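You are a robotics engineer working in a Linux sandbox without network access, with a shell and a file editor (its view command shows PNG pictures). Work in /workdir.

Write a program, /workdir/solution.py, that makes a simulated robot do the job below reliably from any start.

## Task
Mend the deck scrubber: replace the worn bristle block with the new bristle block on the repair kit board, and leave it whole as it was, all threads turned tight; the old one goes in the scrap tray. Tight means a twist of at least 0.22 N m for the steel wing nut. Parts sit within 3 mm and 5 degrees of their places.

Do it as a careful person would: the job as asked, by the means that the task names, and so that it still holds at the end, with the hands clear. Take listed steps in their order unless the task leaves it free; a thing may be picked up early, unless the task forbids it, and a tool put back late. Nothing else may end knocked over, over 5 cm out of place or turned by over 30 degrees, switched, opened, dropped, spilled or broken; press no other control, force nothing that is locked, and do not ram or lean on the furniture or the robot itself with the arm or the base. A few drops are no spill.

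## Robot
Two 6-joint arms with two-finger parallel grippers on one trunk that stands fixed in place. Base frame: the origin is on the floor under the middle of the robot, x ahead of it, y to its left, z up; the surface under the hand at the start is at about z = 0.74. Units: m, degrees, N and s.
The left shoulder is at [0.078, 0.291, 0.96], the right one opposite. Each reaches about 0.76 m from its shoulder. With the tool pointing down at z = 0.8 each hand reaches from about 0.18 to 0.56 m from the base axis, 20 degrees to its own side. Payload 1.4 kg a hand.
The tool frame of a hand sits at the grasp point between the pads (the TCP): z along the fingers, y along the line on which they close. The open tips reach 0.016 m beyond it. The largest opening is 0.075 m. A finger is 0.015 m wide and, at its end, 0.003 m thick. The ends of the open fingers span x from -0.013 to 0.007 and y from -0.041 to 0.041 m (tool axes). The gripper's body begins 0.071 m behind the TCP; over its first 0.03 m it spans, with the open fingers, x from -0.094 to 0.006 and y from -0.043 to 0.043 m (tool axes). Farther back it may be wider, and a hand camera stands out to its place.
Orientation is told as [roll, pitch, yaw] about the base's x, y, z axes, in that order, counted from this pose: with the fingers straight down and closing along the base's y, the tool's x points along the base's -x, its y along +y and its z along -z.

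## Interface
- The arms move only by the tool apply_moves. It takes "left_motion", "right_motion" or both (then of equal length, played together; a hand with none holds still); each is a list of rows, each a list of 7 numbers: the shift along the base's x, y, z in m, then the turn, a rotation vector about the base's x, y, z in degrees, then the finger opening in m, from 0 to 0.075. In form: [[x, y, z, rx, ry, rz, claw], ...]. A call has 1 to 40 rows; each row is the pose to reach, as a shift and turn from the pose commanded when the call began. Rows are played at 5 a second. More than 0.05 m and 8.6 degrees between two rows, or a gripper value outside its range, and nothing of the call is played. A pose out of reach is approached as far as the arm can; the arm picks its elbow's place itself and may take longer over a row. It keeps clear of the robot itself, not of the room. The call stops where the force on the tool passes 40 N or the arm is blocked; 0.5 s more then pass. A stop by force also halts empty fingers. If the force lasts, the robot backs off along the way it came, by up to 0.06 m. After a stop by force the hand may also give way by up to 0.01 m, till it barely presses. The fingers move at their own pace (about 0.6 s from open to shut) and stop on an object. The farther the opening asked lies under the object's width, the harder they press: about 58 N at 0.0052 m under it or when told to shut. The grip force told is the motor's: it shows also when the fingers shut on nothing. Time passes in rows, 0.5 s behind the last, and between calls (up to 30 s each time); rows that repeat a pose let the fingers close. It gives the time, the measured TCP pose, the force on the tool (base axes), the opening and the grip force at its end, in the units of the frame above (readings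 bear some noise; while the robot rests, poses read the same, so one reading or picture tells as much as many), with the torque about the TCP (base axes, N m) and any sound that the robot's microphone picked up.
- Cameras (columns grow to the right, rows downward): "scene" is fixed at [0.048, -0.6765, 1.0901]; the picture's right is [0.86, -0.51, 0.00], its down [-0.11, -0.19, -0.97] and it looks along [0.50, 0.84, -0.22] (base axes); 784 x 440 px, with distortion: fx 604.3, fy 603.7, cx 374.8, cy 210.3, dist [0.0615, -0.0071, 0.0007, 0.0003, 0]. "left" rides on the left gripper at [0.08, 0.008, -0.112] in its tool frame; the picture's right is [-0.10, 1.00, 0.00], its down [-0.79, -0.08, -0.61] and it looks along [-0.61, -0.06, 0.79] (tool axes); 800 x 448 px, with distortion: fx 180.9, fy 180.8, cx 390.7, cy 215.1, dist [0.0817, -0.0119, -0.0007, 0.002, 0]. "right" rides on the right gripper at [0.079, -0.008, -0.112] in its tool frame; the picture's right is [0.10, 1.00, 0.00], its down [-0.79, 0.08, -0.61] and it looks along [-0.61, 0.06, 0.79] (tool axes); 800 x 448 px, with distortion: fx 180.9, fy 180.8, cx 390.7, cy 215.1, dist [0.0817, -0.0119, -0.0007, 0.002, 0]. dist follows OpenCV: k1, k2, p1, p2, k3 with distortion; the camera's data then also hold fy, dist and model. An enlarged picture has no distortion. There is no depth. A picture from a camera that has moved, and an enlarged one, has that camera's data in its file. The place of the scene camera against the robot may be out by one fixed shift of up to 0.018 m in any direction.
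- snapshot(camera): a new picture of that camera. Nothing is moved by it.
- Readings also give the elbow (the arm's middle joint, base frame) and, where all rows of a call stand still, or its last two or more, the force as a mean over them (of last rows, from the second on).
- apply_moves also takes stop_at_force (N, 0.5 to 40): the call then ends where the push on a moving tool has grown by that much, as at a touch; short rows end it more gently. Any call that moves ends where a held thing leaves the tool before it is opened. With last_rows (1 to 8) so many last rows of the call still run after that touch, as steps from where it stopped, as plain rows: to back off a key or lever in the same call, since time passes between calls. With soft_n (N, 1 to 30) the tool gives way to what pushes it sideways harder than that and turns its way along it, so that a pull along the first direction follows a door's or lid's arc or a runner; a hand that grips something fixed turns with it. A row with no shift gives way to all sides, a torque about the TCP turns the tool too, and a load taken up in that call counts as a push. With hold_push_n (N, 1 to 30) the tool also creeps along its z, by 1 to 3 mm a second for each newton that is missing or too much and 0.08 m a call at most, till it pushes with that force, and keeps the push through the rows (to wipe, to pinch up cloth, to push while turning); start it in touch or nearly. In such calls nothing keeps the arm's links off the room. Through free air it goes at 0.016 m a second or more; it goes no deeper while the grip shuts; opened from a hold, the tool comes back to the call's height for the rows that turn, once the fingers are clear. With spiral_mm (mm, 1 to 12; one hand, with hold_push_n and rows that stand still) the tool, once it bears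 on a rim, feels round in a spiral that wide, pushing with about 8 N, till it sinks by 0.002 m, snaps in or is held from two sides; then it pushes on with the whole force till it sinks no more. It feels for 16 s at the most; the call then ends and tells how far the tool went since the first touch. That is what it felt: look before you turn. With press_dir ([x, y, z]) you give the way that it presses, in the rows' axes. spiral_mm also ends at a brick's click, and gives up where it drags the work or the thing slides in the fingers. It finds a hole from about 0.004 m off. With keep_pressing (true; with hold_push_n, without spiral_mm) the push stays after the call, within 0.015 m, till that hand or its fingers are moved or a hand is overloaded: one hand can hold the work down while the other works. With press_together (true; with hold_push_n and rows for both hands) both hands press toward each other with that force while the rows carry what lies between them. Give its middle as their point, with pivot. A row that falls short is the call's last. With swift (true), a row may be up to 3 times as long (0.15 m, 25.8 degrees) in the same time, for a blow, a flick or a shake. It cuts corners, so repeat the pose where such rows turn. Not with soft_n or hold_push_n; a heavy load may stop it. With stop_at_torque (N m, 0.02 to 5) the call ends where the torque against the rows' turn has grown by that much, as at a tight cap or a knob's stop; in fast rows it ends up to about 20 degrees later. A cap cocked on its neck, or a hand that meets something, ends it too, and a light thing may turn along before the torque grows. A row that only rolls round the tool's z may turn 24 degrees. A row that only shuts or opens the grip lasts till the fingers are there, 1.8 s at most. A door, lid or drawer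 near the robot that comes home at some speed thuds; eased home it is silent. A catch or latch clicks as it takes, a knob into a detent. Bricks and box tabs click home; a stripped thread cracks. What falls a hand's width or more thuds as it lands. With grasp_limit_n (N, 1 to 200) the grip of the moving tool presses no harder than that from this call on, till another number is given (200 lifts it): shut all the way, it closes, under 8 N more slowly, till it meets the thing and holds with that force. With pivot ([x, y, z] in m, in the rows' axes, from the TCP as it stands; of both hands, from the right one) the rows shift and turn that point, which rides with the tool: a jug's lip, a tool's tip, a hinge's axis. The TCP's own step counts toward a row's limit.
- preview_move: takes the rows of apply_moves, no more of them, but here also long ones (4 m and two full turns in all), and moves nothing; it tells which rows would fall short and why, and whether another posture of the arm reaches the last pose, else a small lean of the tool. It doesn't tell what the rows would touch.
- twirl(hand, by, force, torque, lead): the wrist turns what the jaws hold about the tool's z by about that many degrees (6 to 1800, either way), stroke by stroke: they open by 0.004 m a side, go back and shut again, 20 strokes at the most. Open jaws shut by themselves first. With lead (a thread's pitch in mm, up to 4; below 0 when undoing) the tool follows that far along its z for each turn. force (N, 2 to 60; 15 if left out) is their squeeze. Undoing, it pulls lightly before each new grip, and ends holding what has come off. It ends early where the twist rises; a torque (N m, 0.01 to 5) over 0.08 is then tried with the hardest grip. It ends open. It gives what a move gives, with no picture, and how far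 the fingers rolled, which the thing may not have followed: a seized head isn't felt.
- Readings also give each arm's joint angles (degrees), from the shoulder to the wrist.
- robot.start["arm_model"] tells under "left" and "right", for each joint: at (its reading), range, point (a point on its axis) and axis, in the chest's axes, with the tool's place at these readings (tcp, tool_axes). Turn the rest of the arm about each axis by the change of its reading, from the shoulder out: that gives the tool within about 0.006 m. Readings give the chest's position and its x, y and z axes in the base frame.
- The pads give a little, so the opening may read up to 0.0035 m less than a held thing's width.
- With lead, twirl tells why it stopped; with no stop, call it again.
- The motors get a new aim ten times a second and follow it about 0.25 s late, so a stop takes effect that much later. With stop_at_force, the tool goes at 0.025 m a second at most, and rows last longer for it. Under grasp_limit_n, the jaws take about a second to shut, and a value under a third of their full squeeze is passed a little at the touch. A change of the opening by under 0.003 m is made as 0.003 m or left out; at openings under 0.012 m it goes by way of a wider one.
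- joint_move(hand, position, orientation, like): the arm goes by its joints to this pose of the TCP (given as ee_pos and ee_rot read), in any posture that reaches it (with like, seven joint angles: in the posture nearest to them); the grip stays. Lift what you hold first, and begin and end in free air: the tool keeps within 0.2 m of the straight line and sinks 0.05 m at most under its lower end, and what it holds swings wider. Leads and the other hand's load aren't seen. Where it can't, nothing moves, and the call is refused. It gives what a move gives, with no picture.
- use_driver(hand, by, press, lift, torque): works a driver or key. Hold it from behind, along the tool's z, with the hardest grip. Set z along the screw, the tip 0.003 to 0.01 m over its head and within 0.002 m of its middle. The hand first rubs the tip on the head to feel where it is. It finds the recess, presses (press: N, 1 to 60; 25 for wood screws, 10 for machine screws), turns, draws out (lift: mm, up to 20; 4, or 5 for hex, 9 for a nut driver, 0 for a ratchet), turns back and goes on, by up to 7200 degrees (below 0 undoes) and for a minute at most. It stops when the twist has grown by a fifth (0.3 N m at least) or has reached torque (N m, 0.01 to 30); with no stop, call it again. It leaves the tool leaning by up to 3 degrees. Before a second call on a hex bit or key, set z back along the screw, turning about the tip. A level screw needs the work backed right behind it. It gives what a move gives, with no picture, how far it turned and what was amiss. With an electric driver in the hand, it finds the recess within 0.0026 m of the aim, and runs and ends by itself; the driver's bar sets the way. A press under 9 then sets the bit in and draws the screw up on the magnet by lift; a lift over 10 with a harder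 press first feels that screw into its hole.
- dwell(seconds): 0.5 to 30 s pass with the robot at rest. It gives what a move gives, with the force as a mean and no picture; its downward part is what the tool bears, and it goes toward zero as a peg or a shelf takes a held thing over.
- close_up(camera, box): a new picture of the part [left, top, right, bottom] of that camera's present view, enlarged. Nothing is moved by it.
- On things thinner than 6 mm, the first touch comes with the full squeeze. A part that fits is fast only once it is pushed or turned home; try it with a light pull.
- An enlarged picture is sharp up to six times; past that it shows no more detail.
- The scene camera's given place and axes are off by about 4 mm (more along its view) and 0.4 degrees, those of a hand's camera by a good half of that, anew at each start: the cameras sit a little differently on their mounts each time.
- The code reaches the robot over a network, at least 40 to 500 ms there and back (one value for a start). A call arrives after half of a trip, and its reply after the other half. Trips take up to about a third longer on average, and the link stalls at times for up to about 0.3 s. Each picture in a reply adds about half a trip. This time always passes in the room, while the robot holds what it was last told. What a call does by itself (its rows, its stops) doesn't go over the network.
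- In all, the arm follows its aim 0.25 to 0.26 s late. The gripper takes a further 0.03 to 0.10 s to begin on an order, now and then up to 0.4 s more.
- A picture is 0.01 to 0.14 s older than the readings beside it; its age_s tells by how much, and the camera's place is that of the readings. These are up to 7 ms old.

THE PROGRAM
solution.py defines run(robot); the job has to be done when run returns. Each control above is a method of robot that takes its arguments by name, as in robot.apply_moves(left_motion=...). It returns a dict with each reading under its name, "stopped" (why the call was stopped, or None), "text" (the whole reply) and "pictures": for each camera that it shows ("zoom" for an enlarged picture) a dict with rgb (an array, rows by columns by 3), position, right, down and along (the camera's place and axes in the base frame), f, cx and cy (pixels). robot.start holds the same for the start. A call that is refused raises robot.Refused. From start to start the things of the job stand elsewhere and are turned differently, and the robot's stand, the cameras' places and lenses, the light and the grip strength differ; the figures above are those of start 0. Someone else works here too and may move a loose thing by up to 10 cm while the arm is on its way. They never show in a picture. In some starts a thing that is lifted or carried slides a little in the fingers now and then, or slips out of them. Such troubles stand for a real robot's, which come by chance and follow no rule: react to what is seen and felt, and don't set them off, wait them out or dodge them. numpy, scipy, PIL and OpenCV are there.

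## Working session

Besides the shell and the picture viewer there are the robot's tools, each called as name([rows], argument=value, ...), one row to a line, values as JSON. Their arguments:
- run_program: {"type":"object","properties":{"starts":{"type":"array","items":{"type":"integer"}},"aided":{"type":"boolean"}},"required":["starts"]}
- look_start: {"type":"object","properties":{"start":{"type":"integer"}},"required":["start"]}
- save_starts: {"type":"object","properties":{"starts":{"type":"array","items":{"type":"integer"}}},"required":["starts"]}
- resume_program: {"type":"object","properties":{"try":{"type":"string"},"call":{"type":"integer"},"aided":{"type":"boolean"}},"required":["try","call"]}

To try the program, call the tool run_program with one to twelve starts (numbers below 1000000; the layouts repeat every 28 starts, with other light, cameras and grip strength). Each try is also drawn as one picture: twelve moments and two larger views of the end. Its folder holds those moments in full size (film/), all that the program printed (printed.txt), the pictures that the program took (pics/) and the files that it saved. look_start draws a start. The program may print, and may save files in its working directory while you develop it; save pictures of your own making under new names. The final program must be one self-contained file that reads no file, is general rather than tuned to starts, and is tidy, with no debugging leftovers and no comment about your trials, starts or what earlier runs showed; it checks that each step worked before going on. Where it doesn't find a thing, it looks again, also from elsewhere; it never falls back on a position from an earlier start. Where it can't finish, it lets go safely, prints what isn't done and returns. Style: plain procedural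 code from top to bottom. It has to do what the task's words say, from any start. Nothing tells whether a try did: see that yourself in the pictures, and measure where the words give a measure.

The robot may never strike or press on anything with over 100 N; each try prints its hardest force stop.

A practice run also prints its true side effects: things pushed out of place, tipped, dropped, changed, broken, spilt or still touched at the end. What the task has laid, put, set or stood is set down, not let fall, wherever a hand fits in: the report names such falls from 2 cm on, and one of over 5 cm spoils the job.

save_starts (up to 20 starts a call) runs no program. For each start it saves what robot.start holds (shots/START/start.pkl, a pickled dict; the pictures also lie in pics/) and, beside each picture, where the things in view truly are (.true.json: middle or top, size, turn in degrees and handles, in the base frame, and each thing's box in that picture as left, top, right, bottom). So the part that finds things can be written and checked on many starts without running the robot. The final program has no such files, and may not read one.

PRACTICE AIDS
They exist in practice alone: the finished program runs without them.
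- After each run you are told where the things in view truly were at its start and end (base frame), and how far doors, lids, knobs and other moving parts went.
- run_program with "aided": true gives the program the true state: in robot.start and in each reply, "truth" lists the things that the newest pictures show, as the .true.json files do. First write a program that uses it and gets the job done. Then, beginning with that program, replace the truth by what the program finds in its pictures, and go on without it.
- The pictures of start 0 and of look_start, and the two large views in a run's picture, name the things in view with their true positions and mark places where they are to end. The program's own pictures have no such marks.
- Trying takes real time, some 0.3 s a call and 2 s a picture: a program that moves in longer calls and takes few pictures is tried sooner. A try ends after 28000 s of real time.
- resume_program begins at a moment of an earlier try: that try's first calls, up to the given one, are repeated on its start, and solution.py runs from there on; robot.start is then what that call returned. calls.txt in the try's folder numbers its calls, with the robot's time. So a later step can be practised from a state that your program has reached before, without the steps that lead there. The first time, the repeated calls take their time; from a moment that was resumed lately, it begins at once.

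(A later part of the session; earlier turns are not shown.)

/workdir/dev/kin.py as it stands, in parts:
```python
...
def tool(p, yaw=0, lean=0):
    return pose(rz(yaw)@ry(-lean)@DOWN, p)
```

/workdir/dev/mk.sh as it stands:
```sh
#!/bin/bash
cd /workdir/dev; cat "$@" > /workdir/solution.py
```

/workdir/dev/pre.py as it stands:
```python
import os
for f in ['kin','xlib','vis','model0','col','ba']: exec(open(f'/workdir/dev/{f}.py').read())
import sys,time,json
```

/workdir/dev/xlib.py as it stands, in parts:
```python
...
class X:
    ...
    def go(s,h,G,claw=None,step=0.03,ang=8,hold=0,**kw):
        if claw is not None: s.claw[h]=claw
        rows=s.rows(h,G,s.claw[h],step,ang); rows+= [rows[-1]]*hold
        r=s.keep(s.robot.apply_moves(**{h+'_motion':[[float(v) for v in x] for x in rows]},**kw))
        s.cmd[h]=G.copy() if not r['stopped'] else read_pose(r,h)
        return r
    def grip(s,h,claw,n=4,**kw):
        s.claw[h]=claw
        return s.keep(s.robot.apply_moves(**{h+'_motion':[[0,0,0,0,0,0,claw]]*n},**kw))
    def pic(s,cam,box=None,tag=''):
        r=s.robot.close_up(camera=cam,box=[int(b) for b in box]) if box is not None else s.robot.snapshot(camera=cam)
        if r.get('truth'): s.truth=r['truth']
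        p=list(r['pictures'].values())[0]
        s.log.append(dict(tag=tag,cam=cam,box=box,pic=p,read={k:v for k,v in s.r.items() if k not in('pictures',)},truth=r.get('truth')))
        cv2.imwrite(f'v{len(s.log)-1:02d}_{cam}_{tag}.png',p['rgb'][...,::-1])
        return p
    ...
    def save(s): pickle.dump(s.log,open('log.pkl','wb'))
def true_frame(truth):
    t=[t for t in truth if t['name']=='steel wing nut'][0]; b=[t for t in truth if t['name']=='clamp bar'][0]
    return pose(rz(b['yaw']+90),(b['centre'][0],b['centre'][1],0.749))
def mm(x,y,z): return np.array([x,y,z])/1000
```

```bash
cd /workdir/dev; cat col.py; cat model0.py; cat t4.py; cat mont.py
```

```text
HUES = dict(red=(358, 12, 0.22, 1.1), orange=(21, 11, 0.42, 1.1), gold=(43, 12, 0.55, 1.1), blue=(216, 16, 0.38, 1.1), wood=(38, 24, 0.06, 0.48))
def tint(cam, name):
    if name not in cam:
        if 'hsv' not in cam:
            cam['hsv'] = cv2.cvtColor(cv2.GaussianBlur(cam['rgb'].astype(np.float32) / 255, (0, 0), 0.8), cv2.COLOR_RGB2HSV)
        h, s, v = cv2.split(cam['hsv'])
        hue, width, low, high = HUES[name]
        ramp = lambda x: np.clip(x + 0.5, 0, 1)
        cam[name] = ramp((width - np.abs((h - hue + 180) % 360 - 180)) / 6) * ramp((s - low) / 0.1) * ramp((high - s) / 0.1) * ramp((v - 0.12) / 0.06)
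    return cam[name]
def lookup(img, uv):
    H, W = img.shape
    u, v = np.rint(uv[..., 0]).astype(int), np.rint(uv[..., 1]).astype(int)
    return np.where((u >= 0) & (u < W) & (v >= 0) & (v < H), img[np.clip(v, 0, H - 1), np.clip(u, 0, W - 1)], 0)
def rendered(cam, scene, step=8):
    """kind of the nearest solid along a grid of rays"""
    H, W = cam['rgb'].shape[:2]
    u, v = np.meshgrid(np.arange(step / 2, W, step), np.arange(step / 2, H, step))
    D = np.stack([(u.ravel() - cam['cx']) / cam['f'], (v.ravel() - cam['cy']) / cam['f'], np.ones(u.size)], 1)
    depth = np.full(len(D), 9.0); kind = np.full(len(D), '', object)
    for solids, T in scene:
        Ti = inv(T); o = Ti[:3, 3]; d = D @ Ti[:3, :3].T
        for s in solids:
            n = s['planes'][:, :3]
            den = d @ n.T
            t = -(n @ o + s['planes'][:, 3]) / np.where(np.abs(den) < 1e-12, 1e-12, den)
            t0 = np.where(den < 0, t, 0).max(1); t1 = np.where(den >= 0, t, 9).min(1)
            hit = (np.maximum(t0, 0) < t1) & (t0 < depth)
            depth[hit] = t0[hit]; kind[hit] = s['kind']
    return D, kind
def aim(cam, solids, T, others=(), span=7.0):
    D, kind = rendered(cam, [(solids, T)] + list(others))
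    groups = []
    for name in ('red', 'blue', 'gold', 'orange'):
        d = D[kind == name]
        if len(d) >= 5: groups.append((tint(cam, name), d[np.linspace(0, len(d) - 1, min(len(d), 90)).astype(int)]))
    R = np.eye(3)
    for reach, roll in ((span, 5), (span / 6, 2)):
        g = np.linspace(-reach, reach, 19); w = np.stack(np.meshgrid(g, g, np.linspace(-roll, roll, 5)), -1).reshape(-1, 3)
        Rs = rv(np.radians(w)) @ R
        score = sum(lookup(img, project(cam, d @ Rs.transpose(0, 2, 1))).mean(1) for img, d in groups)
        R = Rs[(score - 0.002 * np.linalg.norm(w, axis=1)).argmax()]
    return pose(R) @ T
G = dict(px0=-35.9, px1=77.8, pz=11.8, wx0=74.0, wx1=78.7, wz=21.5, barz0=17.5, barz1=28.45, barx=11, piny=113, pinr=3, pinz=33.7, pinz1=31.6, pinr1=1.9, holer=4.5,
         fx0=-6, fx1=74, fy=21.5, fz=5.6, fc=3, bx0=13.8, bx1=72.9, by=16.45, bz=23.85, lx0=21.1, lx1=74, ly=9.7, lcx=3.9, lcy=2.1, lz0=18.7, lz1=21.45,
         rx0=14.1, ry=5.8, rcx=4.2, rcy=3, boardx0=-91.1, boardx1=118.2, boardy=310, kx0=-37.45, kx1=80.3, ky=123.65, kw=7.55, kl=31.4, kz=5.9, hubr=8.5, hubz=39)
def block_solids(g, y=0, z=12, tall=53, kind='blue'):
    c=g['fc']
    return [prism([(g['fx0'],y-g['fy']),(g['fx1']-c,y-g['fy']),(g['fx1'],y-g['fy']+c),(g['fx1'],y+g['fy']-c),(g['fx1']-c,y+g['fy']),(g['fx0'],y+g['fy'])],z,z+g['fz'],kind),
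            box(g['bx0'],g['bx1'],y-g['by'],y+g['by'],z+g['fz'],z+g['bz'],kind),
            solid([(x,y+s*w,h) for x0,x1,w,h in [(15,72,15.5,z+g['bz']),(13.5,73.5,17.5,z+tall+0.5)] for x in (x0,x1) for s in (-1,1)],'gold' if tall>40 else 'veil')]
def model(g):
    S=[box(g['boardx0'],g['boardx1'],-g['boardy'],g['boardy'],-9,0,'board'), box(g['px0'],g['px1'],-122,122,0,g['pz'],'plate'),
       box(g['wx0'],g['wx1'],-122,122,g['pz'],g['wz'],'wall'), box(-g['barx'],g['barx'],-122,122,g['barz0'],g['barz1'],'red')]
    for s in (-1,1):
        S.append(post(0,s*g['piny'],[(g['pinr'],g['pz']),(g['pinr'],g['pinz1']),(g['pinr1'],g['pinz'])],'pin'))
        for x,d in ((g['kx0'],-1),(g['kx1'],1)):
            S.append(box(x,x+d*g['kw'],s*g['ky'],s*(g['ky']+g['kw']-g['kl']),0,g['kz'],'bracket'))
            S.append(box(x+d*g['kw'],x+d*(g['kw']-g['kl']),s*g['ky'],s*(g['ky']+g['kw']),0,g['kz'],'bracket'))
    for y in (-84,-28,28,84): S+=block_solids(g,y,g['pz'],35 if y==-28 else 53,'grey' if y==-28 else 'blue')
    for y in (-112,-56,0,56,112):
        S.append(prism([(g['lx0'],y-g['ly']+g['lcy']),(g['lx0']+g['lcx'],y-g['ly']),(g['lx1'],y-g['ly']),(g['lx1'],y+g['ly']),(g['lx0']+g['lcx'],y+g['ly']),(g['lx0'],y+g['ly']-g['lcy'])],g['lz0'],g['lz1'],'lip'))
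        S.append(prism([(g['rx0'],y-g['ry']+g['rcy']),(g['rx0']+g['rcx'],y-g['ry']),(g['lx1'],y-g['ry']),(g['lx1'],y+g['ry']),(g['rx0']+g['rcx'],y+g['ry']),(g['rx0'],y+g['ry']-g['rcy'])],g['pz'],g['lz0'],'rail'))
    S.append(box(-47,105,174,296,0,29,'orange'))
    S.append(post(0,0,[(g['hubr'],g['barz1']),(g['hubr'],g['hubz'])],'hub'))
    for s in (-1,1): S.append(box(-3,3,s*7,s*21,29,50,'veil'))
    return S
def fingers(w, m=2.0):
    S=[]
    for s in (-1,1):
        y=w*500
        S.append(solid([(x,s*(y+d),z) for x0,x1,t,z in [(-7-m,7+m,2.5+m,16+m),(-32-m,7+m,7+m,-11)] for x in (x0,x1) for d in (-m,t)],'veil'))
        S.append(solid([(x,s*(y+d),z) for x0,x1,t,z in [(-32-m,7+m,7+m,-11),(-75-m,7+m,21+m,-55),(-95,7+m,22+m,-71)] for x in (x0,x1) for d in (-m,t)],'veil'))
    S.append(box(-95,10,-65,65,-130,-68,'veil'))
    return S
exec(open('pre.py').read())
M=model(G)
out=[]
for st in (1,4,9):
    log=pickle.load(open(f'../runs/007_start{st}/log.pkl','rb')); s0=pickle.load(open(f'../shots/{st}/start.pkl','rb'))
    for i,e in enumerate(log):
        if 'TH' not in e: continue
        h=e['cam']; cam=e['pic']; C=cam_pose(cam); E=read_pose(e['read'],h); TH=e['TH']
        F=[(fingers(e['read'][h+'_gripper_width']),inv(C)@E)]
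        T=aim(cam,M,inv(C)@TH,F); T,info=fit(cam,M,T,F,reaches=(14,10,7,5,3,2,2))
        Et=TH@inv(T)@inv(C)@E
        a=arm(s0,h); q=np.array(e['read'][h+'_joint angles'])[JI]; q0,_=ik(a,E,q); qt,_=ik(a,Et,q)
        out.append(dict(st=st,h=h,tag=e['tag'],E=E,Et=Et,q=q0,qt=qt,cmd=e['cmd'],good=np.mean(np.abs(info['r'][info['w']>0.3])<0.8),F=e['read'][h+'_ft_force'],M=e['read'][h+'_moment']))
        o=out[-1]; f=lambda v:' '.join('%6.2f'%x for x in v)
        print(st,h[0],'%-9s'%e['tag'],'cmd-read',f((E[:3,3]-e['cmd'][:3,3])*1000),'| dp',f((Et[:3,3]-E[:3,3])*1000),'dr',f(np.degrees(rlog(Et[:3,:3]@E[:3,:3].T))),'dq',f(qt-q0),'%.2f'%o['good'])
        for k in ('img','hsv','red','blue','gold','orange'): cam.pop(k,None)
pickle.dump(out,open('err.pkl','wb'))
import sys,cv2,numpy as np
out=sys.argv[1]; cols=int(sys.argv[2]); W=int(sys.argv[3]); fs=sys.argv[4:]
ims=[]
for f in fs:
    im=cv2.imread(f); H=int(W*0.56); s=min(W/im.shape[1],H/im.shape[0])
    im=cv2.resize(im,(int(im.shape[1]*s),int(im.shape[0]*s)),interpolation=cv2.INTER_AREA)
    c=np.zeros((H,W,3),np.uint8); c[:im.shape[0],:im.shape[1]]=im
    cv2.putText(c,'/'.join(f.split('/')[-2:])[-44:],(3,14),0,0.45,(0,0,0),3);cv2.putText(c,'/'.join(f.split('/')[-2:])[-44:],(3,14),0,0.45,(0,255,255),1)
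    ims.append(c)
while len(ims)%cols: ims.append(np.zeros_like(ims[0]))
cv2.imwrite(out,np.vstack([np.hstack(ims[i:i+cols]) for i in range(0,len(ims),cols)]))
```

View /workdir/start0/pics/000_scene.png

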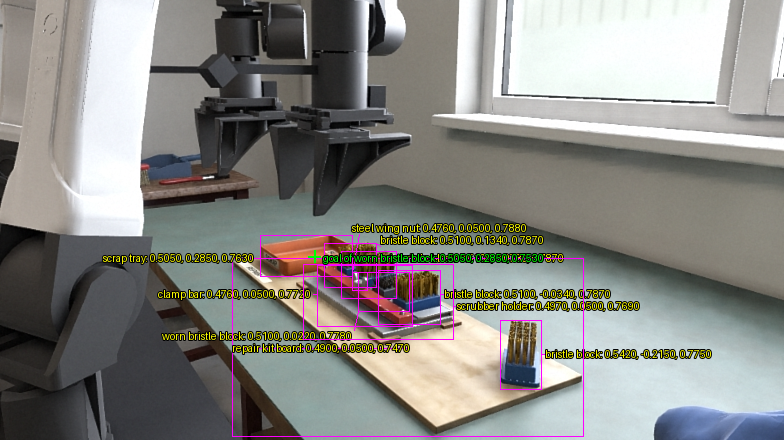

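```bash
cd /workdir; ls runs/005_start0 runs/007_start1 runs/009_start1 runs/006_start0| head -200; cat dev/e5.py dev/e4.py
```

```text
runs/005_start0:
calls.txt
film
film.png
log.pkl
pics
printed.txt
solution.py
v00_scene_fingerside.png
v01_scene_fingerfront.png
v02_scene_fingerfront17.png
v03_left_w17.png
v04_left_w0.png
v05_left_p0.png
v06_left_p0z.png
v07_left_p0zz.png
v08_left_p1.png
v09_left_p1z.png
v10_left_p1zz.png
v11_left_p2.png
v12_left_p2z.png
v13_left_p2zz.png
v14_left_p3.png
v15_left_p3z.png
v16_left_p3zz.png
v17_left_p4.png
v18_left_p4z.png
v19_left_p4zz.png
v20_left_p5.png
v21_left_p5z.png
v22_left_p5zz.png
v23_left_p6.png
v24_left_p6z.png
v25_left_p6zz.png
v26_left_p7.png
v27_left_p7z.png
v28_left_p7zz.png
v29_left_p8.png
v30_left_p8z.png
v31_left_p8zz.png
v32_right_q0.png
v33_right_q0z.png
v34_right_q1.png
v35_right_q1z.png
v36_right_q2.png
v37_right_q2z.png
v38_right_q3.png
v39_right_q3z.png

runs/006_start0:
calls.txt
film
film.png
log.pkl
pics
printed.txt
solution.py
v00_scene_touch.png
v01_left_touch.png
v02_scene_touch.png
v03_left_touch.png
v04_scene_touch.png
v05_left_touch.png

runs/007_start1:
calls.txt
film
film.png
log.pkl
pics
printed.txt
solution.py
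v00_left_a.png
v01_left_f75.png
v02_left_f40.png
v03_left_f17.png
v04_left_f0.png
v05_left_f75.png
v06_left_lean5.png
v07_left_lean15.png
v08_left_lean25.png
v09_left_lean35.png
v10_left_lean25.png
v11_left_lean15.png
v12_left_lean5.png
v13_left_yaw-80.png
v14_left_yaw-55.png
v15_left_yaw-30.png
v16_left_yaw0.png
v17_left_yaw30.png
v18_left_yaw0.png
v19_left_yaw-30.png
v20_left_s0_0_0.png
v21_left_s0_1_0.png
v22_left_s0_2_0.png
v23_left_s0_4_0.png
v24_left_s0_8_0.png
v25_left_s0_7_0.png
v26_left_s0_6_0.png
v27_left_s0_4_0.png
v28_left_s0_0_0.png
v29_left_s1_0_0.png
v30_left_s3_0_0.png
v31_left_s8_0_0.png
v32_left_s7_0_0.png
v33_left_s5_0_0.png
v34_left_s0_0_0.png
v35_left_s0_0_-1.png
v36_left_s0_0_-3.png
v37_left_s0_0_-8.png
v38_left_s0_0_-7.png
v39_left_s0_0_-5.png
v40_left_s0_0_0.png
v41_right_a.png
v42_right_f75.png
v43_right_f40.png
v44_right_f17.png
v45_right_f0.png
v46_right_f75.png
v47_right_lean5.png
v48_right_lean15.png
v49_right_lean25.png
v50_right_lean35.png
v51_right_lean25.png
v52_right_lean15.png
v53_right_lean5.png
v54_right_yaw-80.png
v55_right_yaw-55.png
v56_right_yaw-30.png
v57_right_yaw0.png
v58_right_yaw30.png
v59_right_yaw0.png
v60_right_yaw-30.png
v61_right_s0_0_0.png
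v62_right_s0_1_0.png
v63_right_s0_2_0.png
v64_right_s0_4_0.png
v65_right_s0_8_0.png
v66_right_s0_7_0.png
v67_right_s0_6_0.png
v68_right_s0_4_0.png
v69_right_s0_0_0.png
v70_right_s1_0_0.png
v71_right_s3_0_0.png
v72_right_s8_0_0.png
v73_right_s7_0_0.png
v74_right_s5_0_0.png
v75_right_s0_0_0.png
v76_right_s0_0_-1.png
v77_right_s0_0_-3.png
v78_right_s0_0_-8.png
v79_right_s0_0_-7.png
v80_right_s0_0_-5.png
v81_right_s0_0_0.png

runs/009_start1:
calls.txt
film
film.png
pics
printed.txt
solution.py
def run(robot):
    x=X(robot); TH=true_frame(x.truth)
    h='right'
    x.go('left',tool((0.3,0.33,0.93),0,10))
    P=lambda *p: TH@tool(mm(*p),20,20)
    x.go(h,P(-20,0,100))
    e=lambda G:' '.join('%4.1f'%v for v in (read_pose(x.r,h)[:3,3]-G[:3,3])*1000)
    for gain,n in ((0.5,1),(0.35,1),(0.5,3),(0.7,5)):
      print('gain',gain,'rows',n)
      for p in [(-20,20,100),(-20,20,85),(-40,20,85),(-20,0,100),(-20,0,80)]:
        G=P(*p); x.go(h,G,step=0.01); out=[e(G)]
        for i in range(4):
            C=x.cmd[h].copy(); C[:3,3]+=gain*(G[:3,3]-read_pose(x.r,h)[:3,3]); d=np.linalg.norm(C[:3,3]-x.cmd[h][:3,3]); x.go(h,C,step=d/n+1e-7); out.append(e(G))
        print(' | '.join(out))
def run(robot):
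    x=X(robot); TH=true_frame(x.truth)
    print(TH)
    park={'left':tool((0.3,0.33,0.93),0,10),'right':tool((0.3,-0.33,0.93),0,10)}
    for h in ('left','right'): x.go(h,park[h])
    rng=np.random.default_rng(1)
    for h in ('left','right'):
        sg=1 if h=='left' else -1
        B=np.degrees(np.arctan2(TH[1,0],TH[0,0]))
        def at(p,yaw,lean,tag,**kw):
            x.cmd[h]=read_pose(x.r,h) if np.abs(read_pose(x.r,h)-x.cmd[h]).max()>0.02 else x.cmd[h]
            x.go(h,TH@tool(mm(*p),yaw,lean),hold=1,**kw)
            x.pic(h,[220,70,560,260],tag); x.log[-1]['cmd']=x.cmd[h].copy(); x.log[-1]['TH']=TH
        at((-30,0,120),-20*sg,15,'a')
        for w in (0.075,0.04,0.017,0.0,0.075):
            x.grip(h,w,3); x.pic(h,[315,150,465,234],f'f{int(w*1000)}')
        for lean in (5,15,25,35,25,15,5): at((-30,0,105),-20*sg,lean,f'lean{lean}')
        for yaw in (-80,-55,-30,0,30,0,-30): at((-15,0,105),yaw*sg-(B/2 if h=='left' else 0),20,f'yaw{yaw}')
        p=np.array([-20.,0,100])
        for d in [(0,0,0),(0,1,0),(0,2,0),(0,4,0),(0,8,0),(0,7,0),(0,6,0),(0,4,0),(0,0,0),(1,0,0),(3,0,0),(8,0,0),(7,0,0),(5,0,0),(0,0,0),(0,0,-1),(0,0,-3),(0,0,-8),(0,0,-7),(0,0,-5),(0,0,0)]:
            at(p+d,-20*sg,20,'s%d_%d_%d'%d)
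        x.go(h,park[h])
    x.save()
```

```bash
cd /workdir; python3 dev/mont.py /tmp/m.png 2 800 runs/005_start0/v00*.png runs/005_start0/v01*.png runs/005_start0/v02*.png runs/005_start0/v06*.png runs/005_start0/v09*.png runs/005_start0/v13*.png
```

```text
(no output)
```

View /tmp/m.png

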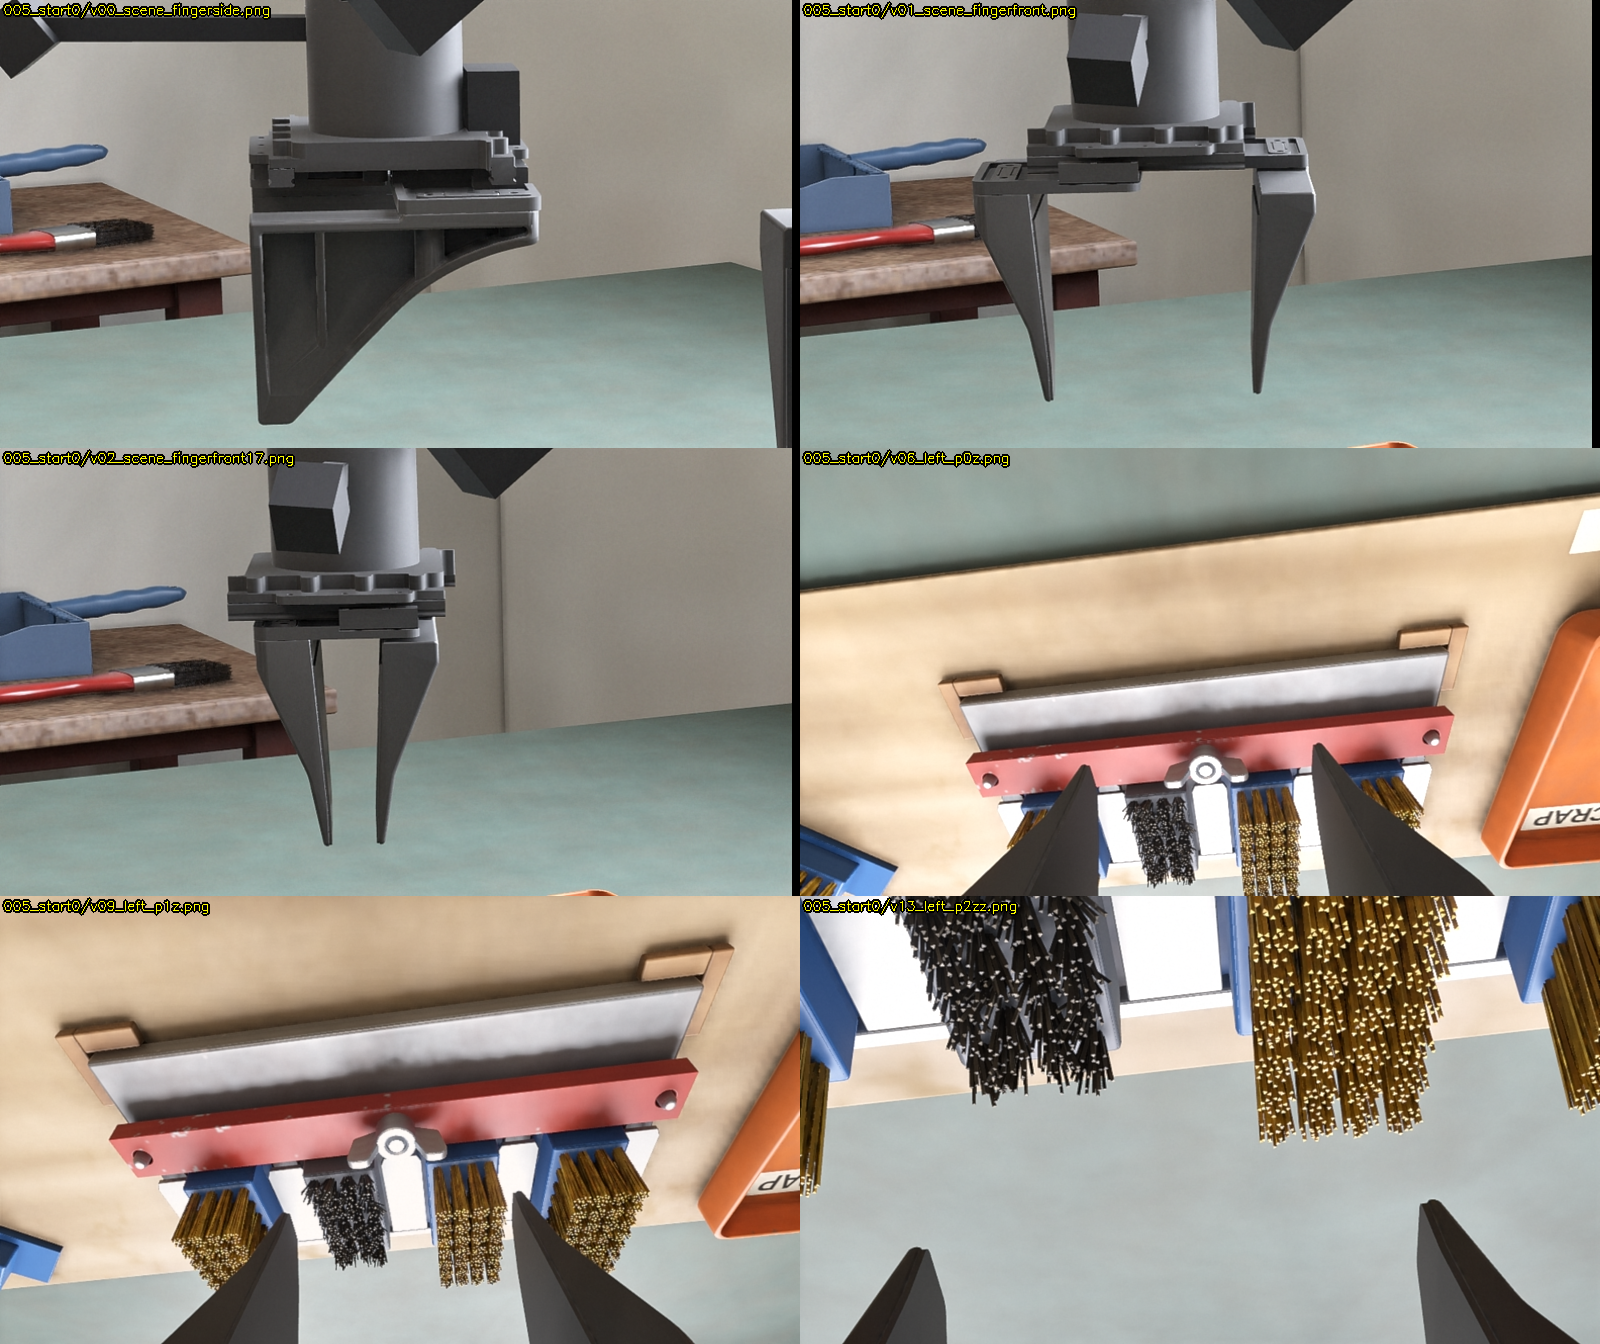

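```bash
cd /workdir/dev; cat > e6.py <<'EOF'
def run(robot):
    x=X(robot); TH=true_frame(x.truth)
    for h,sg in (('left',1),('right',-1)):
        x.go(h,tool((0.3,0.33*sg,0.97),0,10))
    for h,sg in (('left',1),('right',-1)):
        x.go(h,TH@tool(mm(-70,150*sg,210),0,25))
        for w in (0.075,0.03,0.0):
            x.grip(h,w,3); x.pic(h,[315,150,465,234],f'f{int(w*1000)}')
    x.save()
EOF
./mk.sh kin.py xlib.py e6.py
```

```text
(no output)
```

run_program(starts=[0,1,2,3,4,5,6,7,8,9,10,11], aided=true)

```text
start 0: the program ran to its end; ended at 20 s after 16 calls; force stops 0; side effects: none; picture: runs/010_start0/film.png
truly, at the start (base frame, m): bristle block middle [0.51, 0.134, 0.787], turned -90.0 degrees; bristle block middle [0.51, 0.078, 0.787], turned -90.0 degrees; bristle block middle [0.542, -0.215, 0.775], turned 134.0 degrees; bristle block middle [0.51, -0.034, 0.787], turned -90.0 degrees; clamp bar middle [0.476, 0.05, 0.772], turned -90.0 degrees; steel wing nut middle [0.476, 0.05, 0.788], turned -90.0 degrees; worn bristle block middle [0.51, 0.022, 0.778], turned -90.0 degrees; scrap top [0.505, 0.285, 0.753], turned -90.0 degrees; scrubber holder middle [0.497, 0.05, 0.769], turned -90.0 degrees; repair kit board middle [0.49, 0.05, 0.747], turned -90.0 degrees; scrap tray middle [0.505, 0.285, 0.763], turned -90.0 degrees
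truly, at the end (base frame, m): bristle block middle [0.51, 0.134, 0.787], turned -90.0 degrees; bristle block middle [0.51, 0.078, 0.787], turned -90.0 degrees; bristle block middle [0.542, -0.215, 0.775], turned 134.0 degrees; bristle block middle [0.51, -0.034, 0.787], turned -90.0 degrees; clamp bar middle [0.476, 0.05, 0.772], turned -90.0 degrees; steel wing nut middle [0.476, 0.05, 0.788], turned -90.0 degrees; worn bristle block middle [0.51, 0.022, 0.778], turned -90.0 degrees; scrap top [0.505, 0.285, 0.753], turned -90.0 degrees; scrap tray middle [0.505, 0.285, 0.763], turned -90.0 degrees; scrubber holder middle [0.497, 0.05, 0.769], turned -90.0 degrees; repair kit board middle [0.49, 0.05, 0.747], turned -90.0 degrees

start 1: the program ran to its end; ended at 18 s after 16 calls; force stops 0; side effects: none; picture: runs/010_start1/film.png
truly, at the start (base frame, m): bristle block middle [0.51, 0.134, 0.787], turned -90.0 degrees; bristle block middle [0.51, 0.078, 0.787], turned -90.0 degrees; bristle block middle [0.437, -0.168, 0.775], turned 174.0 degrees; bristle block middle [0.51, -0.034, 0.787], turned -90.0 degrees; clamp bar middle [0.476, 0.05, 0.772], turned -90.0 degrees; steel wing nut middle [0.476, 0.05, 0.788], turned -90.0 degrees; worn bristle block middle [0.51, 0.022, 0.778], turned -90.0 degrees; scrap top [0.505, 0.285, 0.753], turned -90.0 degrees; scrap tray middle [0.505, 0.285, 0.763], turned -90.0 degrees; blue work t-shirt middle [0.457, -0.553, 0.784], its own corners (two of the hem, then the upper outer ends) [[0.466, -0.647, 0.743], [0.439, -0.543, 0.742], [0.586, -0.634, 0.752], [0.398, -0.622, 0.741]], the middle of its top edge [0.49, -0.443, 0.745], 12% lying open; scrubber holder middle [0.497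, 0.05, 0.769], turned -90.0 degrees; repair kit board middle [0.49, 0.05, 0.747], turned -90.0 degrees
truly, at the end (base frame, m): bristle block middle [0.51, 0.134, 0.787], turned -90.0 degrees; bristle block middle [0.51, 0.078, 0.787], turned -90.0 degrees; bristle block middle [0.437, -0.168, 0.775], turned 174.0 degrees; bristle block middle [0.51, -0.034, 0.787], turned -90.0 degrees; clamp bar middle [0.476, 0.05, 0.772], turned -90.0 degrees; steel wing nut middle [0.476, 0.05, 0.788], turned -90.0 degrees; worn bristle block middle [0.51, 0.022, 0.778], turned -90.0 degrees; scrap top [0.505, 0.285, 0.753], turned -90.0 degrees; scrap tray middle [0.505, 0.285, 0.763], turned -90.0 degrees; scrubber holder middle [0.497, 0.05, 0.769], turned -90.0 degrees; repair kit board middle [0.49, 0.05, 0.747], turned -90.0 degrees

start 2: the program ran to its end; ended at 22 s after 16 calls; force stops 0; side effects: none; picture: runs/010_start2/film.png
truly, at the start (base frame, m): bristle block middle [0.51, 0.134, 0.787], turned -90.0 degrees; bristle block middle [0.51, 0.078, 0.787], turned -90.0 degrees; bristle block middle [0.477, -0.16, 0.775], turned -46.0 degrees; bristle block middle [0.51, -0.034, 0.787], turned -90.0 degrees; clamp bar middle [0.476, 0.05, 0.772], turned -90.0 degrees; steel wing nut middle [0.476, 0.05, 0.788], turned -90.0 degrees; worn bristle block middle [0.51, 0.022, 0.778], turned -90.0 degrees; scrap top [0.505, 0.285, 0.753], turned -90.0 degrees; scrap tray middle [0.505, 0.285, 0.763], turned -90.0 degrees; scrubber holder middle [0.497, 0.05, 0.769], turned -90.0 degrees; repair kit board middle [0.49, 0.05, 0.747], turned -90.0 degrees
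truly, at the end (base frame, m): bristle block middle [0.51, 0.134, 0.787], turned -90.0 degrees; bristle block middle [0.51, 0.078, 0.787], turned -90.0 degrees; bristle block middle [0.477, -0.16, 0.775], turned -46.0 degrees; bristle block middle [0.51, -0.034, 0.787], turned -90.0 degrees; clamp bar middle [0.476, 0.05, 0.772], turned -90.0 degrees; steel wing nut middle [0.476, 0.05, 0.788], turned -90.0 degrees; worn bristle block middle [0.51, 0.022, 0.778], turned -90.0 degrees; scrap top [0.505, 0.285, 0.753], turned -90.0 degrees; scrap tray middle [0.505, 0.285, 0.763], turned -90.0 degrees; scrubber holder middle [0.497, 0.05, 0.769], turned -90.0 degrees; repair kit board middle [0.49, 0.05, 0.747], turned -90.0 degrees

start 3: the program ran to its end; ended at 20 s after 16 calls; force stops 0; side effects: none; picture: runs/010_start3/film.png
truly, at the start (base frame, m): bristle block middle [0.407, 0.102, 0.787], turned -45.0 degrees; bristle block middle [0.447, 0.062, 0.787], turned -45.0 degrees; bristle block middle [0.623, -0.164, 0.775], turned 2.0 degrees; bristle block middle [0.526, -0.017, 0.787], turned -45.0 degrees; clamp bar middle [0.443, 0.018, 0.772], turned -45.0 degrees; steel wing nut middle [0.443, 0.018, 0.788], turned -45.0 degrees; worn bristle block middle [0.486, 0.022, 0.778], turned -45.0 degrees; scrap top [0.297, 0.205, 0.753], turned -45.0 degrees; scrap tray middle [0.297, 0.205, 0.763], turned -45.0 degrees; scrubber holder middle [0.458, 0.034, 0.769], turned -45.0 degrees; repair kit board middle [0.453, 0.028, 0.747], turned -45.0 degrees
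truly, at the end (base frame, m): bristle block middle [0.407, 0.102, 0.787], turned -45.0 degrees; bristle block middle [0.447, 0.062, 0.787], turned -45.0 degrees; bristle block middle [0.623, -0.164, 0.775], turned 2.0 degrees; bristle block middle [0.526, -0.017, 0.787], turned -45.0 degrees; clamp bar middle [0.443, 0.018, 0.772], turned -45.0 degrees; steel wing nut middle [0.443, 0.018, 0.788], turned -45.0 degrees; worn bristle block middle [0.486, 0.022, 0.778], turned -45.0 degrees; scrap top [0.297, 0.205, 0.753], turned -45.0 degrees; scrap tray middle [0.297, 0.205, 0.763], turned -45.0 degrees; scrubber holder middle [0.458, 0.034, 0.769], turned -45.0 degrees; repair kit board middle [0.453, 0.028, 0.747], turned -45.0 degrees

start 4: the program ran to its end; ended at 21 s after 16 calls; force stops 0; side effects: none; picture: runs/010_start4/film.png
truly, at the start (base frame, m): bristle block middle [0.407, 0.101, 0.787], turned -45.0 degrees; bristle block middle [0.447, 0.062, 0.787], turned -45.0 degrees; bristle block middle [0.594, -0.132, 0.775], turned 170.0 degrees; bristle block middle [0.526, -0.017, 0.787], turned -45.0 degrees; clamp bar middle [0.443, 0.018, 0.772], turned -45.0 degrees; steel wing nut middle [0.443, 0.018, 0.788], turned -45.0 degrees; worn bristle block middle [0.486, 0.022, 0.778], turned -45.0 degrees; scrap top [0.297, 0.205, 0.753], turned -45.0 degrees; scrap tray middle [0.297, 0.205, 0.763], turned -45.0 degrees; scrubber holder middle [0.458, 0.033, 0.769], turned -45.0 degrees; repair kit board middle [0.453, 0.028, 0.747], turned -45.0 degrees
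truly, at the end (base frame, m): bristle block middle [0.407, 0.101, 0.787], turned -45.0 degrees; bristle block middle [0.447, 0.062, 0.787], turned -45.0 degrees; bristle block middle [0.594, -0.132, 0.775], turned 170.0 degrees; bristle block middle [0.526, -0.017, 0.787], turned -45.0 degrees; clamp bar middle [0.443, 0.018, 0.772], turned -45.0 degrees; steel wing nut middle [0.443, 0.018, 0.788], turned -45.0 degrees; worn bristle block middle [0.486, 0.022, 0.778], turned -45.0 degrees; scrap top [0.297, 0.205, 0.753], turned -45.0 degrees; scrap tray middle [0.297, 0.205, 0.763], turned -45.0 degrees; scrubber holder middle [0.458, 0.033, 0.769], turned -45.0 degrees; repair kit board middle [0.453, 0.028, 0.747], turned -45.0 degrees

start 5: the program ran to its end; ended at 22 s after 16 calls; force stops 0; side effects: none; picture: runs/010_start5/film.png
truly, at the start (base frame, m): bristle block middle [0.407, 0.101, 0.787], turned -45.0 degrees; bristle block middle [0.447, 0.062, 0.787], turned -45.0 degrees; bristle block middle [0.581, -0.135, 0.775], turned -85.0 degrees; bristle block middle [0.526, -0.017, 0.787], turned -45.0 degrees; clamp bar middle [0.443, 0.018, 0.772], turned -45.0 degrees; steel wing nut middle [0.443, 0.018, 0.788], turned -45.0 degrees; worn bristle block middle [0.486, 0.022, 0.778], turned -45.0 degrees; scrap top [0.297, 0.205, 0.753], turned -45.0 degrees; scrap tray middle [0.297, 0.205, 0.763], turned -45.0 degrees; scrubber holder middle [0.458, 0.033, 0.769], turned -45.0 degrees; repair kit board middle [0.453, 0.028, 0.747], turned -45.0 degrees
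truly, at the end (base frame, m): bristle block middle [0.407, 0.101, 0.787], turned -45.0 degrees; bristle block middle [0.447, 0.062, 0.787], turned -45.0 degrees; bristle block middle [0.581, -0.135, 0.775], turned -85.0 degrees; bristle block middle [0.526, -0.017, 0.787], turned -45.0 degrees; clamp bar middle [0.443, 0.018, 0.772], turned -45.0 degrees; steel wing nut middle [0.443, 0.018, 0.788], turned -45.0 degrees; worn bristle block middle [0.486, 0.022, 0.778], turned -45.0 degrees; scrap top [0.297, 0.205, 0.753], turned -45.0 degrees; scrap tray middle [0.297, 0.205, 0.763], turned -45.0 degrees; scrubber holder middle [0.458, 0.033, 0.769], turned -45.0 degrees; repair kit board middle [0.453, 0.028, 0.747], turned -45.0 degrees

start 6: the program ran to its end; ended at 22 s after 16 calls; force stops 0; side effects: none; picture: runs/010_start6/film.png
truly, at the start (base frame, m): bristle block middle [0.51, 0.134, 0.787], turned -90.0 degrees; bristle block middle [0.51, 0.078, 0.787], turned -90.0 degrees; bristle block middle [0.569, -0.179, 0.775], turned 136.0 degrees; bristle block middle [0.51, -0.034, 0.787], turned -90.0 degrees; clamp bar middle [0.476, 0.05, 0.772], turned -90.0 degrees; steel wing nut middle [0.476, 0.05, 0.788], turned -90.0 degrees; worn bristle block middle [0.51, 0.022, 0.778], turned -90.0 degrees; scrap top [0.505, 0.285, 0.753], turned -90.0 degrees; scrubber holder middle [0.497, 0.05, 0.769], turned -90.0 degrees; repair kit board middle [0.49, 0.05, 0.747], turned -90.0 degrees; scrap tray middle [0.505, 0.285, 0.763], turned -90.0 degrees
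truly, at the end (base frame, m): bristle block middle [0.51, 0.134, 0.787], turned -90.0 degrees; bristle block middle [0.51, 0.078, 0.787], turned -90.0 degrees; bristle block middle [0.569, -0.179, 0.775], turned 136.0 degrees; bristle block middle [0.51, -0.034, 0.787], turned -90.0 degrees; clamp bar middle [0.476, 0.05, 0.772], turned -90.0 degrees; steel wing nut middle [0.476, 0.05, 0.788], turned -90.0 degrees; worn bristle block middle [0.51, 0.022, 0.778], turned -90.0 degrees; scrap top [0.505, 0.285, 0.753], turned -90.0 degrees; scrap tray middle [0.505, 0.285, 0.763], turned -90.0 degrees; scrubber holder middle [0.497, 0.05, 0.769], turned -90.0 degrees; repair kit board middle [0.49, 0.05, 0.747], turned -90.0 degrees

start 7: the program ran to its end; ended at 23 s after 16 calls; force stops 0; side effects: none; picture: runs/010_start7/film.png
truly, at the start (base frame, m): bristle block middle [0.51, 0.134, 0.787], turned -90.0 degrees; bristle block middle [0.51, 0.078, 0.787], turned -90.0 degrees; bristle block middle [0.554, -0.145, 0.775], turned 52.0 degrees; bristle block middle [0.51, -0.034, 0.787], turned -90.0 degrees; clamp bar middle [0.476, 0.05, 0.772], turned -90.0 degrees; steel wing nut middle [0.476, 0.05, 0.788], turned -90.0 degrees; worn bristle block middle [0.51, 0.022, 0.778], turned -90.0 degrees; scrap top [0.505, 0.285, 0.753], turned -90.0 degrees; scrap tray middle [0.505, 0.285, 0.763], turned -90.0 degrees; scrubber holder middle [0.497, 0.05, 0.769], turned -90.0 degrees; repair kit board middle [0.49, 0.05, 0.747], turned -90.0 degrees
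truly, at the end (base frame, m): bristle block middle [0.51, 0.134, 0.787], turned -90.0 degrees; bristle block middle [0.51, 0.078, 0.787], turned -90.0 degrees; bristle block middle [0.554, -0.145, 0.775], turned 52.0 degrees; bristle block middle [0.51, -0.034, 0.787], turned -90.0 degrees; clamp bar middle [0.476, 0.05, 0.772], turned -90.0 degrees; steel wing nut middle [0.476, 0.05, 0.788], turned -90.0 degrees; worn bristle block middle [0.51, 0.022, 0.778], turned -90.0 degrees; scrap top [0.505, 0.285, 0.753], turned -90.0 degrees; scrap tray middle [0.505, 0.285, 0.763], turned -90.0 degrees; scrubber holder middle [0.497, 0.05, 0.769], turned -90.0 degrees; repair kit board middle [0.49, 0.05, 0.747], turned -90.0 degrees

start 8: the program ran to its end; ended at 19 s after 16 calls; force stops 0; side effects: none; picture: runs/010_start8/film.png
truly, at the start (base frame, m): bristle block middle [0.51, 0.134, 0.787], turned -90.0 degrees; bristle block middle [0.51, 0.078, 0.787], turned -90.0 degrees; bristle block middle [0.551, -0.14, 0.775], turned -78.0 degrees; bristle block middle [0.51, -0.034, 0.787], turned -90.0 degrees; clamp bar middle [0.476, 0.05, 0.772], turned -90.0 degrees; steel wing nut middle [0.476, 0.05, 0.788], turned -90.0 degrees; worn bristle block middle [0.51, 0.022, 0.778], turned -90.0 degrees; scrap top [0.505, 0.285, 0.753], turned -90.0 degrees; scrubber holder middle [0.497, 0.05, 0.769], turned -90.0 degrees; repair kit board middle [0.49, 0.05, 0.747], turned -90.0 degrees; scrap tray middle [0.505, 0.285, 0.763], turned -90.0 degrees
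truly, at the end (base frame, m): bristle block middle [0.51, 0.134, 0.787], turned -90.0 degrees; bristle block middle [0.51, 0.078, 0.787], turned -90.0 degrees; bristle block middle [0.551, -0.14, 0.775], turned -78.0 degrees; bristle block middle [0.51, -0.034, 0.787], turned -90.0 degrees; clamp bar middle [0.476, 0.05, 0.772], turned -90.0 degrees; steel wing nut middle [0.476, 0.05, 0.788], turned -90.0 degrees; worn bristle block middle [0.51, 0.022, 0.778], turned -90.0 degrees; scrap top [0.505, 0.285, 0.753], turned -90.0 degrees; scrap tray middle [0.505, 0.285, 0.763], turned -90.0 degrees; scrubber holder middle [0.497, 0.05, 0.769], turned -90.0 degrees; repair kit board middle [0.49, 0.05, 0.747], turned -90.0 degrees

start 9: the program ran to its end; ended at 19 s after 16 calls; force stops 0; side effects: none; picture: runs/010_start9/film.png
truly, at the start (base frame, m): bristle block middle [0.407, 0.101, 0.787], turned -45.0 degrees; bristle block middle [0.447, 0.062, 0.787], turned -45.0 degrees; bristle block middle [0.571, -0.132, 0.775], turned -157.0 degrees; bristle block middle [0.526, -0.017, 0.787], turned -45.0 degrees; clamp bar middle [0.443, 0.018, 0.772], turned -45.0 degrees; steel wing nut middle [0.443, 0.018, 0.788], turned -45.0 degrees; worn bristle block middle [0.486, 0.022, 0.778], turned -45.0 degrees; scrap top [0.297, 0.205, 0.753], turned -45.0 degrees; scrap tray middle [0.297, 0.205, 0.763], turned -45.0 degrees; scrubber holder middle [0.458, 0.033, 0.769], turned -45.0 degrees; repair kit board middle [0.453, 0.028, 0.747], turned -45.0 degrees
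truly, at the end (base frame, m): bristle block middle [0.407, 0.101, 0.787], turned -45.0 degrees; bristle block middle [0.447, 0.062, 0.787], turned -45.0 degrees; bristle block middle [0.571, -0.132, 0.775], turned -157.0 degrees; bristle block middle [0.526, -0.017, 0.787], turned -45.0 degrees; clamp bar middle [0.443, 0.018, 0.772], turned -45.0 degrees; steel wing nut middle [0.443, 0.018, 0.788], turned -45.0 degrees; worn bristle block middle [0.486, 0.022, 0.778], turned -45.0 degrees; scrap top [0.297, 0.205, 0.753], turned -45.0 degrees; scrap tray middle [0.297, 0.205, 0.763], turned -45.0 degrees; scrubber holder middle [0.458, 0.033, 0.769], turned -45.0 degrees; repair kit board middle [0.453, 0.028, 0.747], turned -45.0 degrees

start 10: the program ran to its end; ended at 18 s after 16 calls; force stops 0; side effects: none; picture: runs/010_start10/film.png
truly, at the start (base frame, m): bristle block middle [0.51, 0.134, 0.787], turned -90.0 degrees; bristle block middle [0.51, 0.078, 0.787], turned -90.0 degrees; bristle block middle [0.567, -0.22, 0.775], turned 95.0 degrees; bristle block middle [0.51, -0.034, 0.787], turned -90.0 degrees; clamp bar middle [0.476, 0.05, 0.772], turned -90.0 degrees; steel wing nut middle [0.476, 0.05, 0.788], turned -90.0 degrees; worn bristle block middle [0.51, 0.022, 0.778], turned -90.0 degrees; scrap top [0.505, 0.285, 0.753], turned -90.0 degrees; scrubber holder middle [0.497, 0.05, 0.769], turned -90.0 degrees; repair kit board middle [0.49, 0.05, 0.747], turned -90.0 degrees; scrap tray middle [0.505, 0.285, 0.763], turned -90.0 degrees
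truly, at the end (base frame, m): bristle block middle [0.51, 0.134, 0.787], turned -90.0 degrees; bristle block middle [0.51, 0.078, 0.787], turned -90.0 degrees; bristle block middle [0.567, -0.22, 0.775], turned 95.0 degrees; bristle block middle [0.51, -0.034, 0.787], turned -90.0 degrees; clamp bar middle [0.476, 0.05, 0.772], turned -90.0 degrees; steel wing nut middle [0.476, 0.05, 0.788], turned -90.0 degrees; worn bristle block middle [0.51, 0.022, 0.778], turned -90.0 degrees; scrap top [0.505, 0.285, 0.753], turned -90.0 degrees; scrap tray middle [0.505, 0.285, 0.763], turned -90.0 degrees; scrubber holder middle [0.497, 0.05, 0.769], turned -90.0 degrees; repair kit board middle [0.49, 0.05, 0.747], turned -90.0 degrees

start 11: the program ran to its end; ended at 19 s after 16 calls; force stops 0; side effects: none; picture: runs/010_start11/film.png
truly, at the start (base frame, m): bristle block middle [0.407, 0.102, 0.787], turned -45.0 degrees; bristle block middle [0.447, 0.062, 0.787], turned -45.0 degrees; bristle block middle [0.643, -0.168, 0.775], turned -67.0 degrees; bristle block middle [0.526, -0.017, 0.787], turned -45.0 degrees; clamp bar middle [0.443, 0.018, 0.772], turned -45.0 degrees; steel wing nut middle [0.443, 0.018, 0.788], turned -45.0 degrees; worn bristle block middle [0.486, 0.022, 0.778], turned -45.0 degrees; scrap top [0.297, 0.205, 0.753], turned -45.0 degrees; scrap tray middle [0.297, 0.205, 0.763], turned -45.0 degrees; scrubber holder middle [0.458, 0.034, 0.769], turned -45.0 degrees; repair kit board middle [0.453, 0.028, 0.747], turned -45.0 degrees
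truly, at the end (base frame, m): bristle block middle [0.407, 0.102, 0.787], turned -45.0 degrees; bristle block middle [0.447, 0.062, 0.787], turned -45.0 degrees; bristle block middle [0.643, -0.168, 0.775], turned -67.0 degrees; bristle block middle [0.526, -0.017, 0.787], turned -45.0 degrees; clamp bar middle [0.443, 0.018, 0.772], turned -45.0 degrees; steel wing nut middle [0.443, 0.018, 0.788], turned -45.0 degrees; worn bristle block middle [0.486, 0.022, 0.778], turned -45.0 degrees; scrap top [0.297, 0.205, 0.753], turned -45.0 degrees; scrap tray middle [0.297, 0.205, 0.763], turned -45.0 degrees; scrubber holder middle [0.458, 0.034, 0.769], turned -45.0 degrees; repair kit board middle [0.453, 0.028, 0.747], turned -45.0 degrees
```

```bash
cd /workdir; python3 dev/mont.py /tmp/m.png 4 400 runs/010_start{0,1,2,3,4,5,6,7}/v0[03]*.png runs/010_start0/v0[1245]*.png
```

```text
(no output)
```

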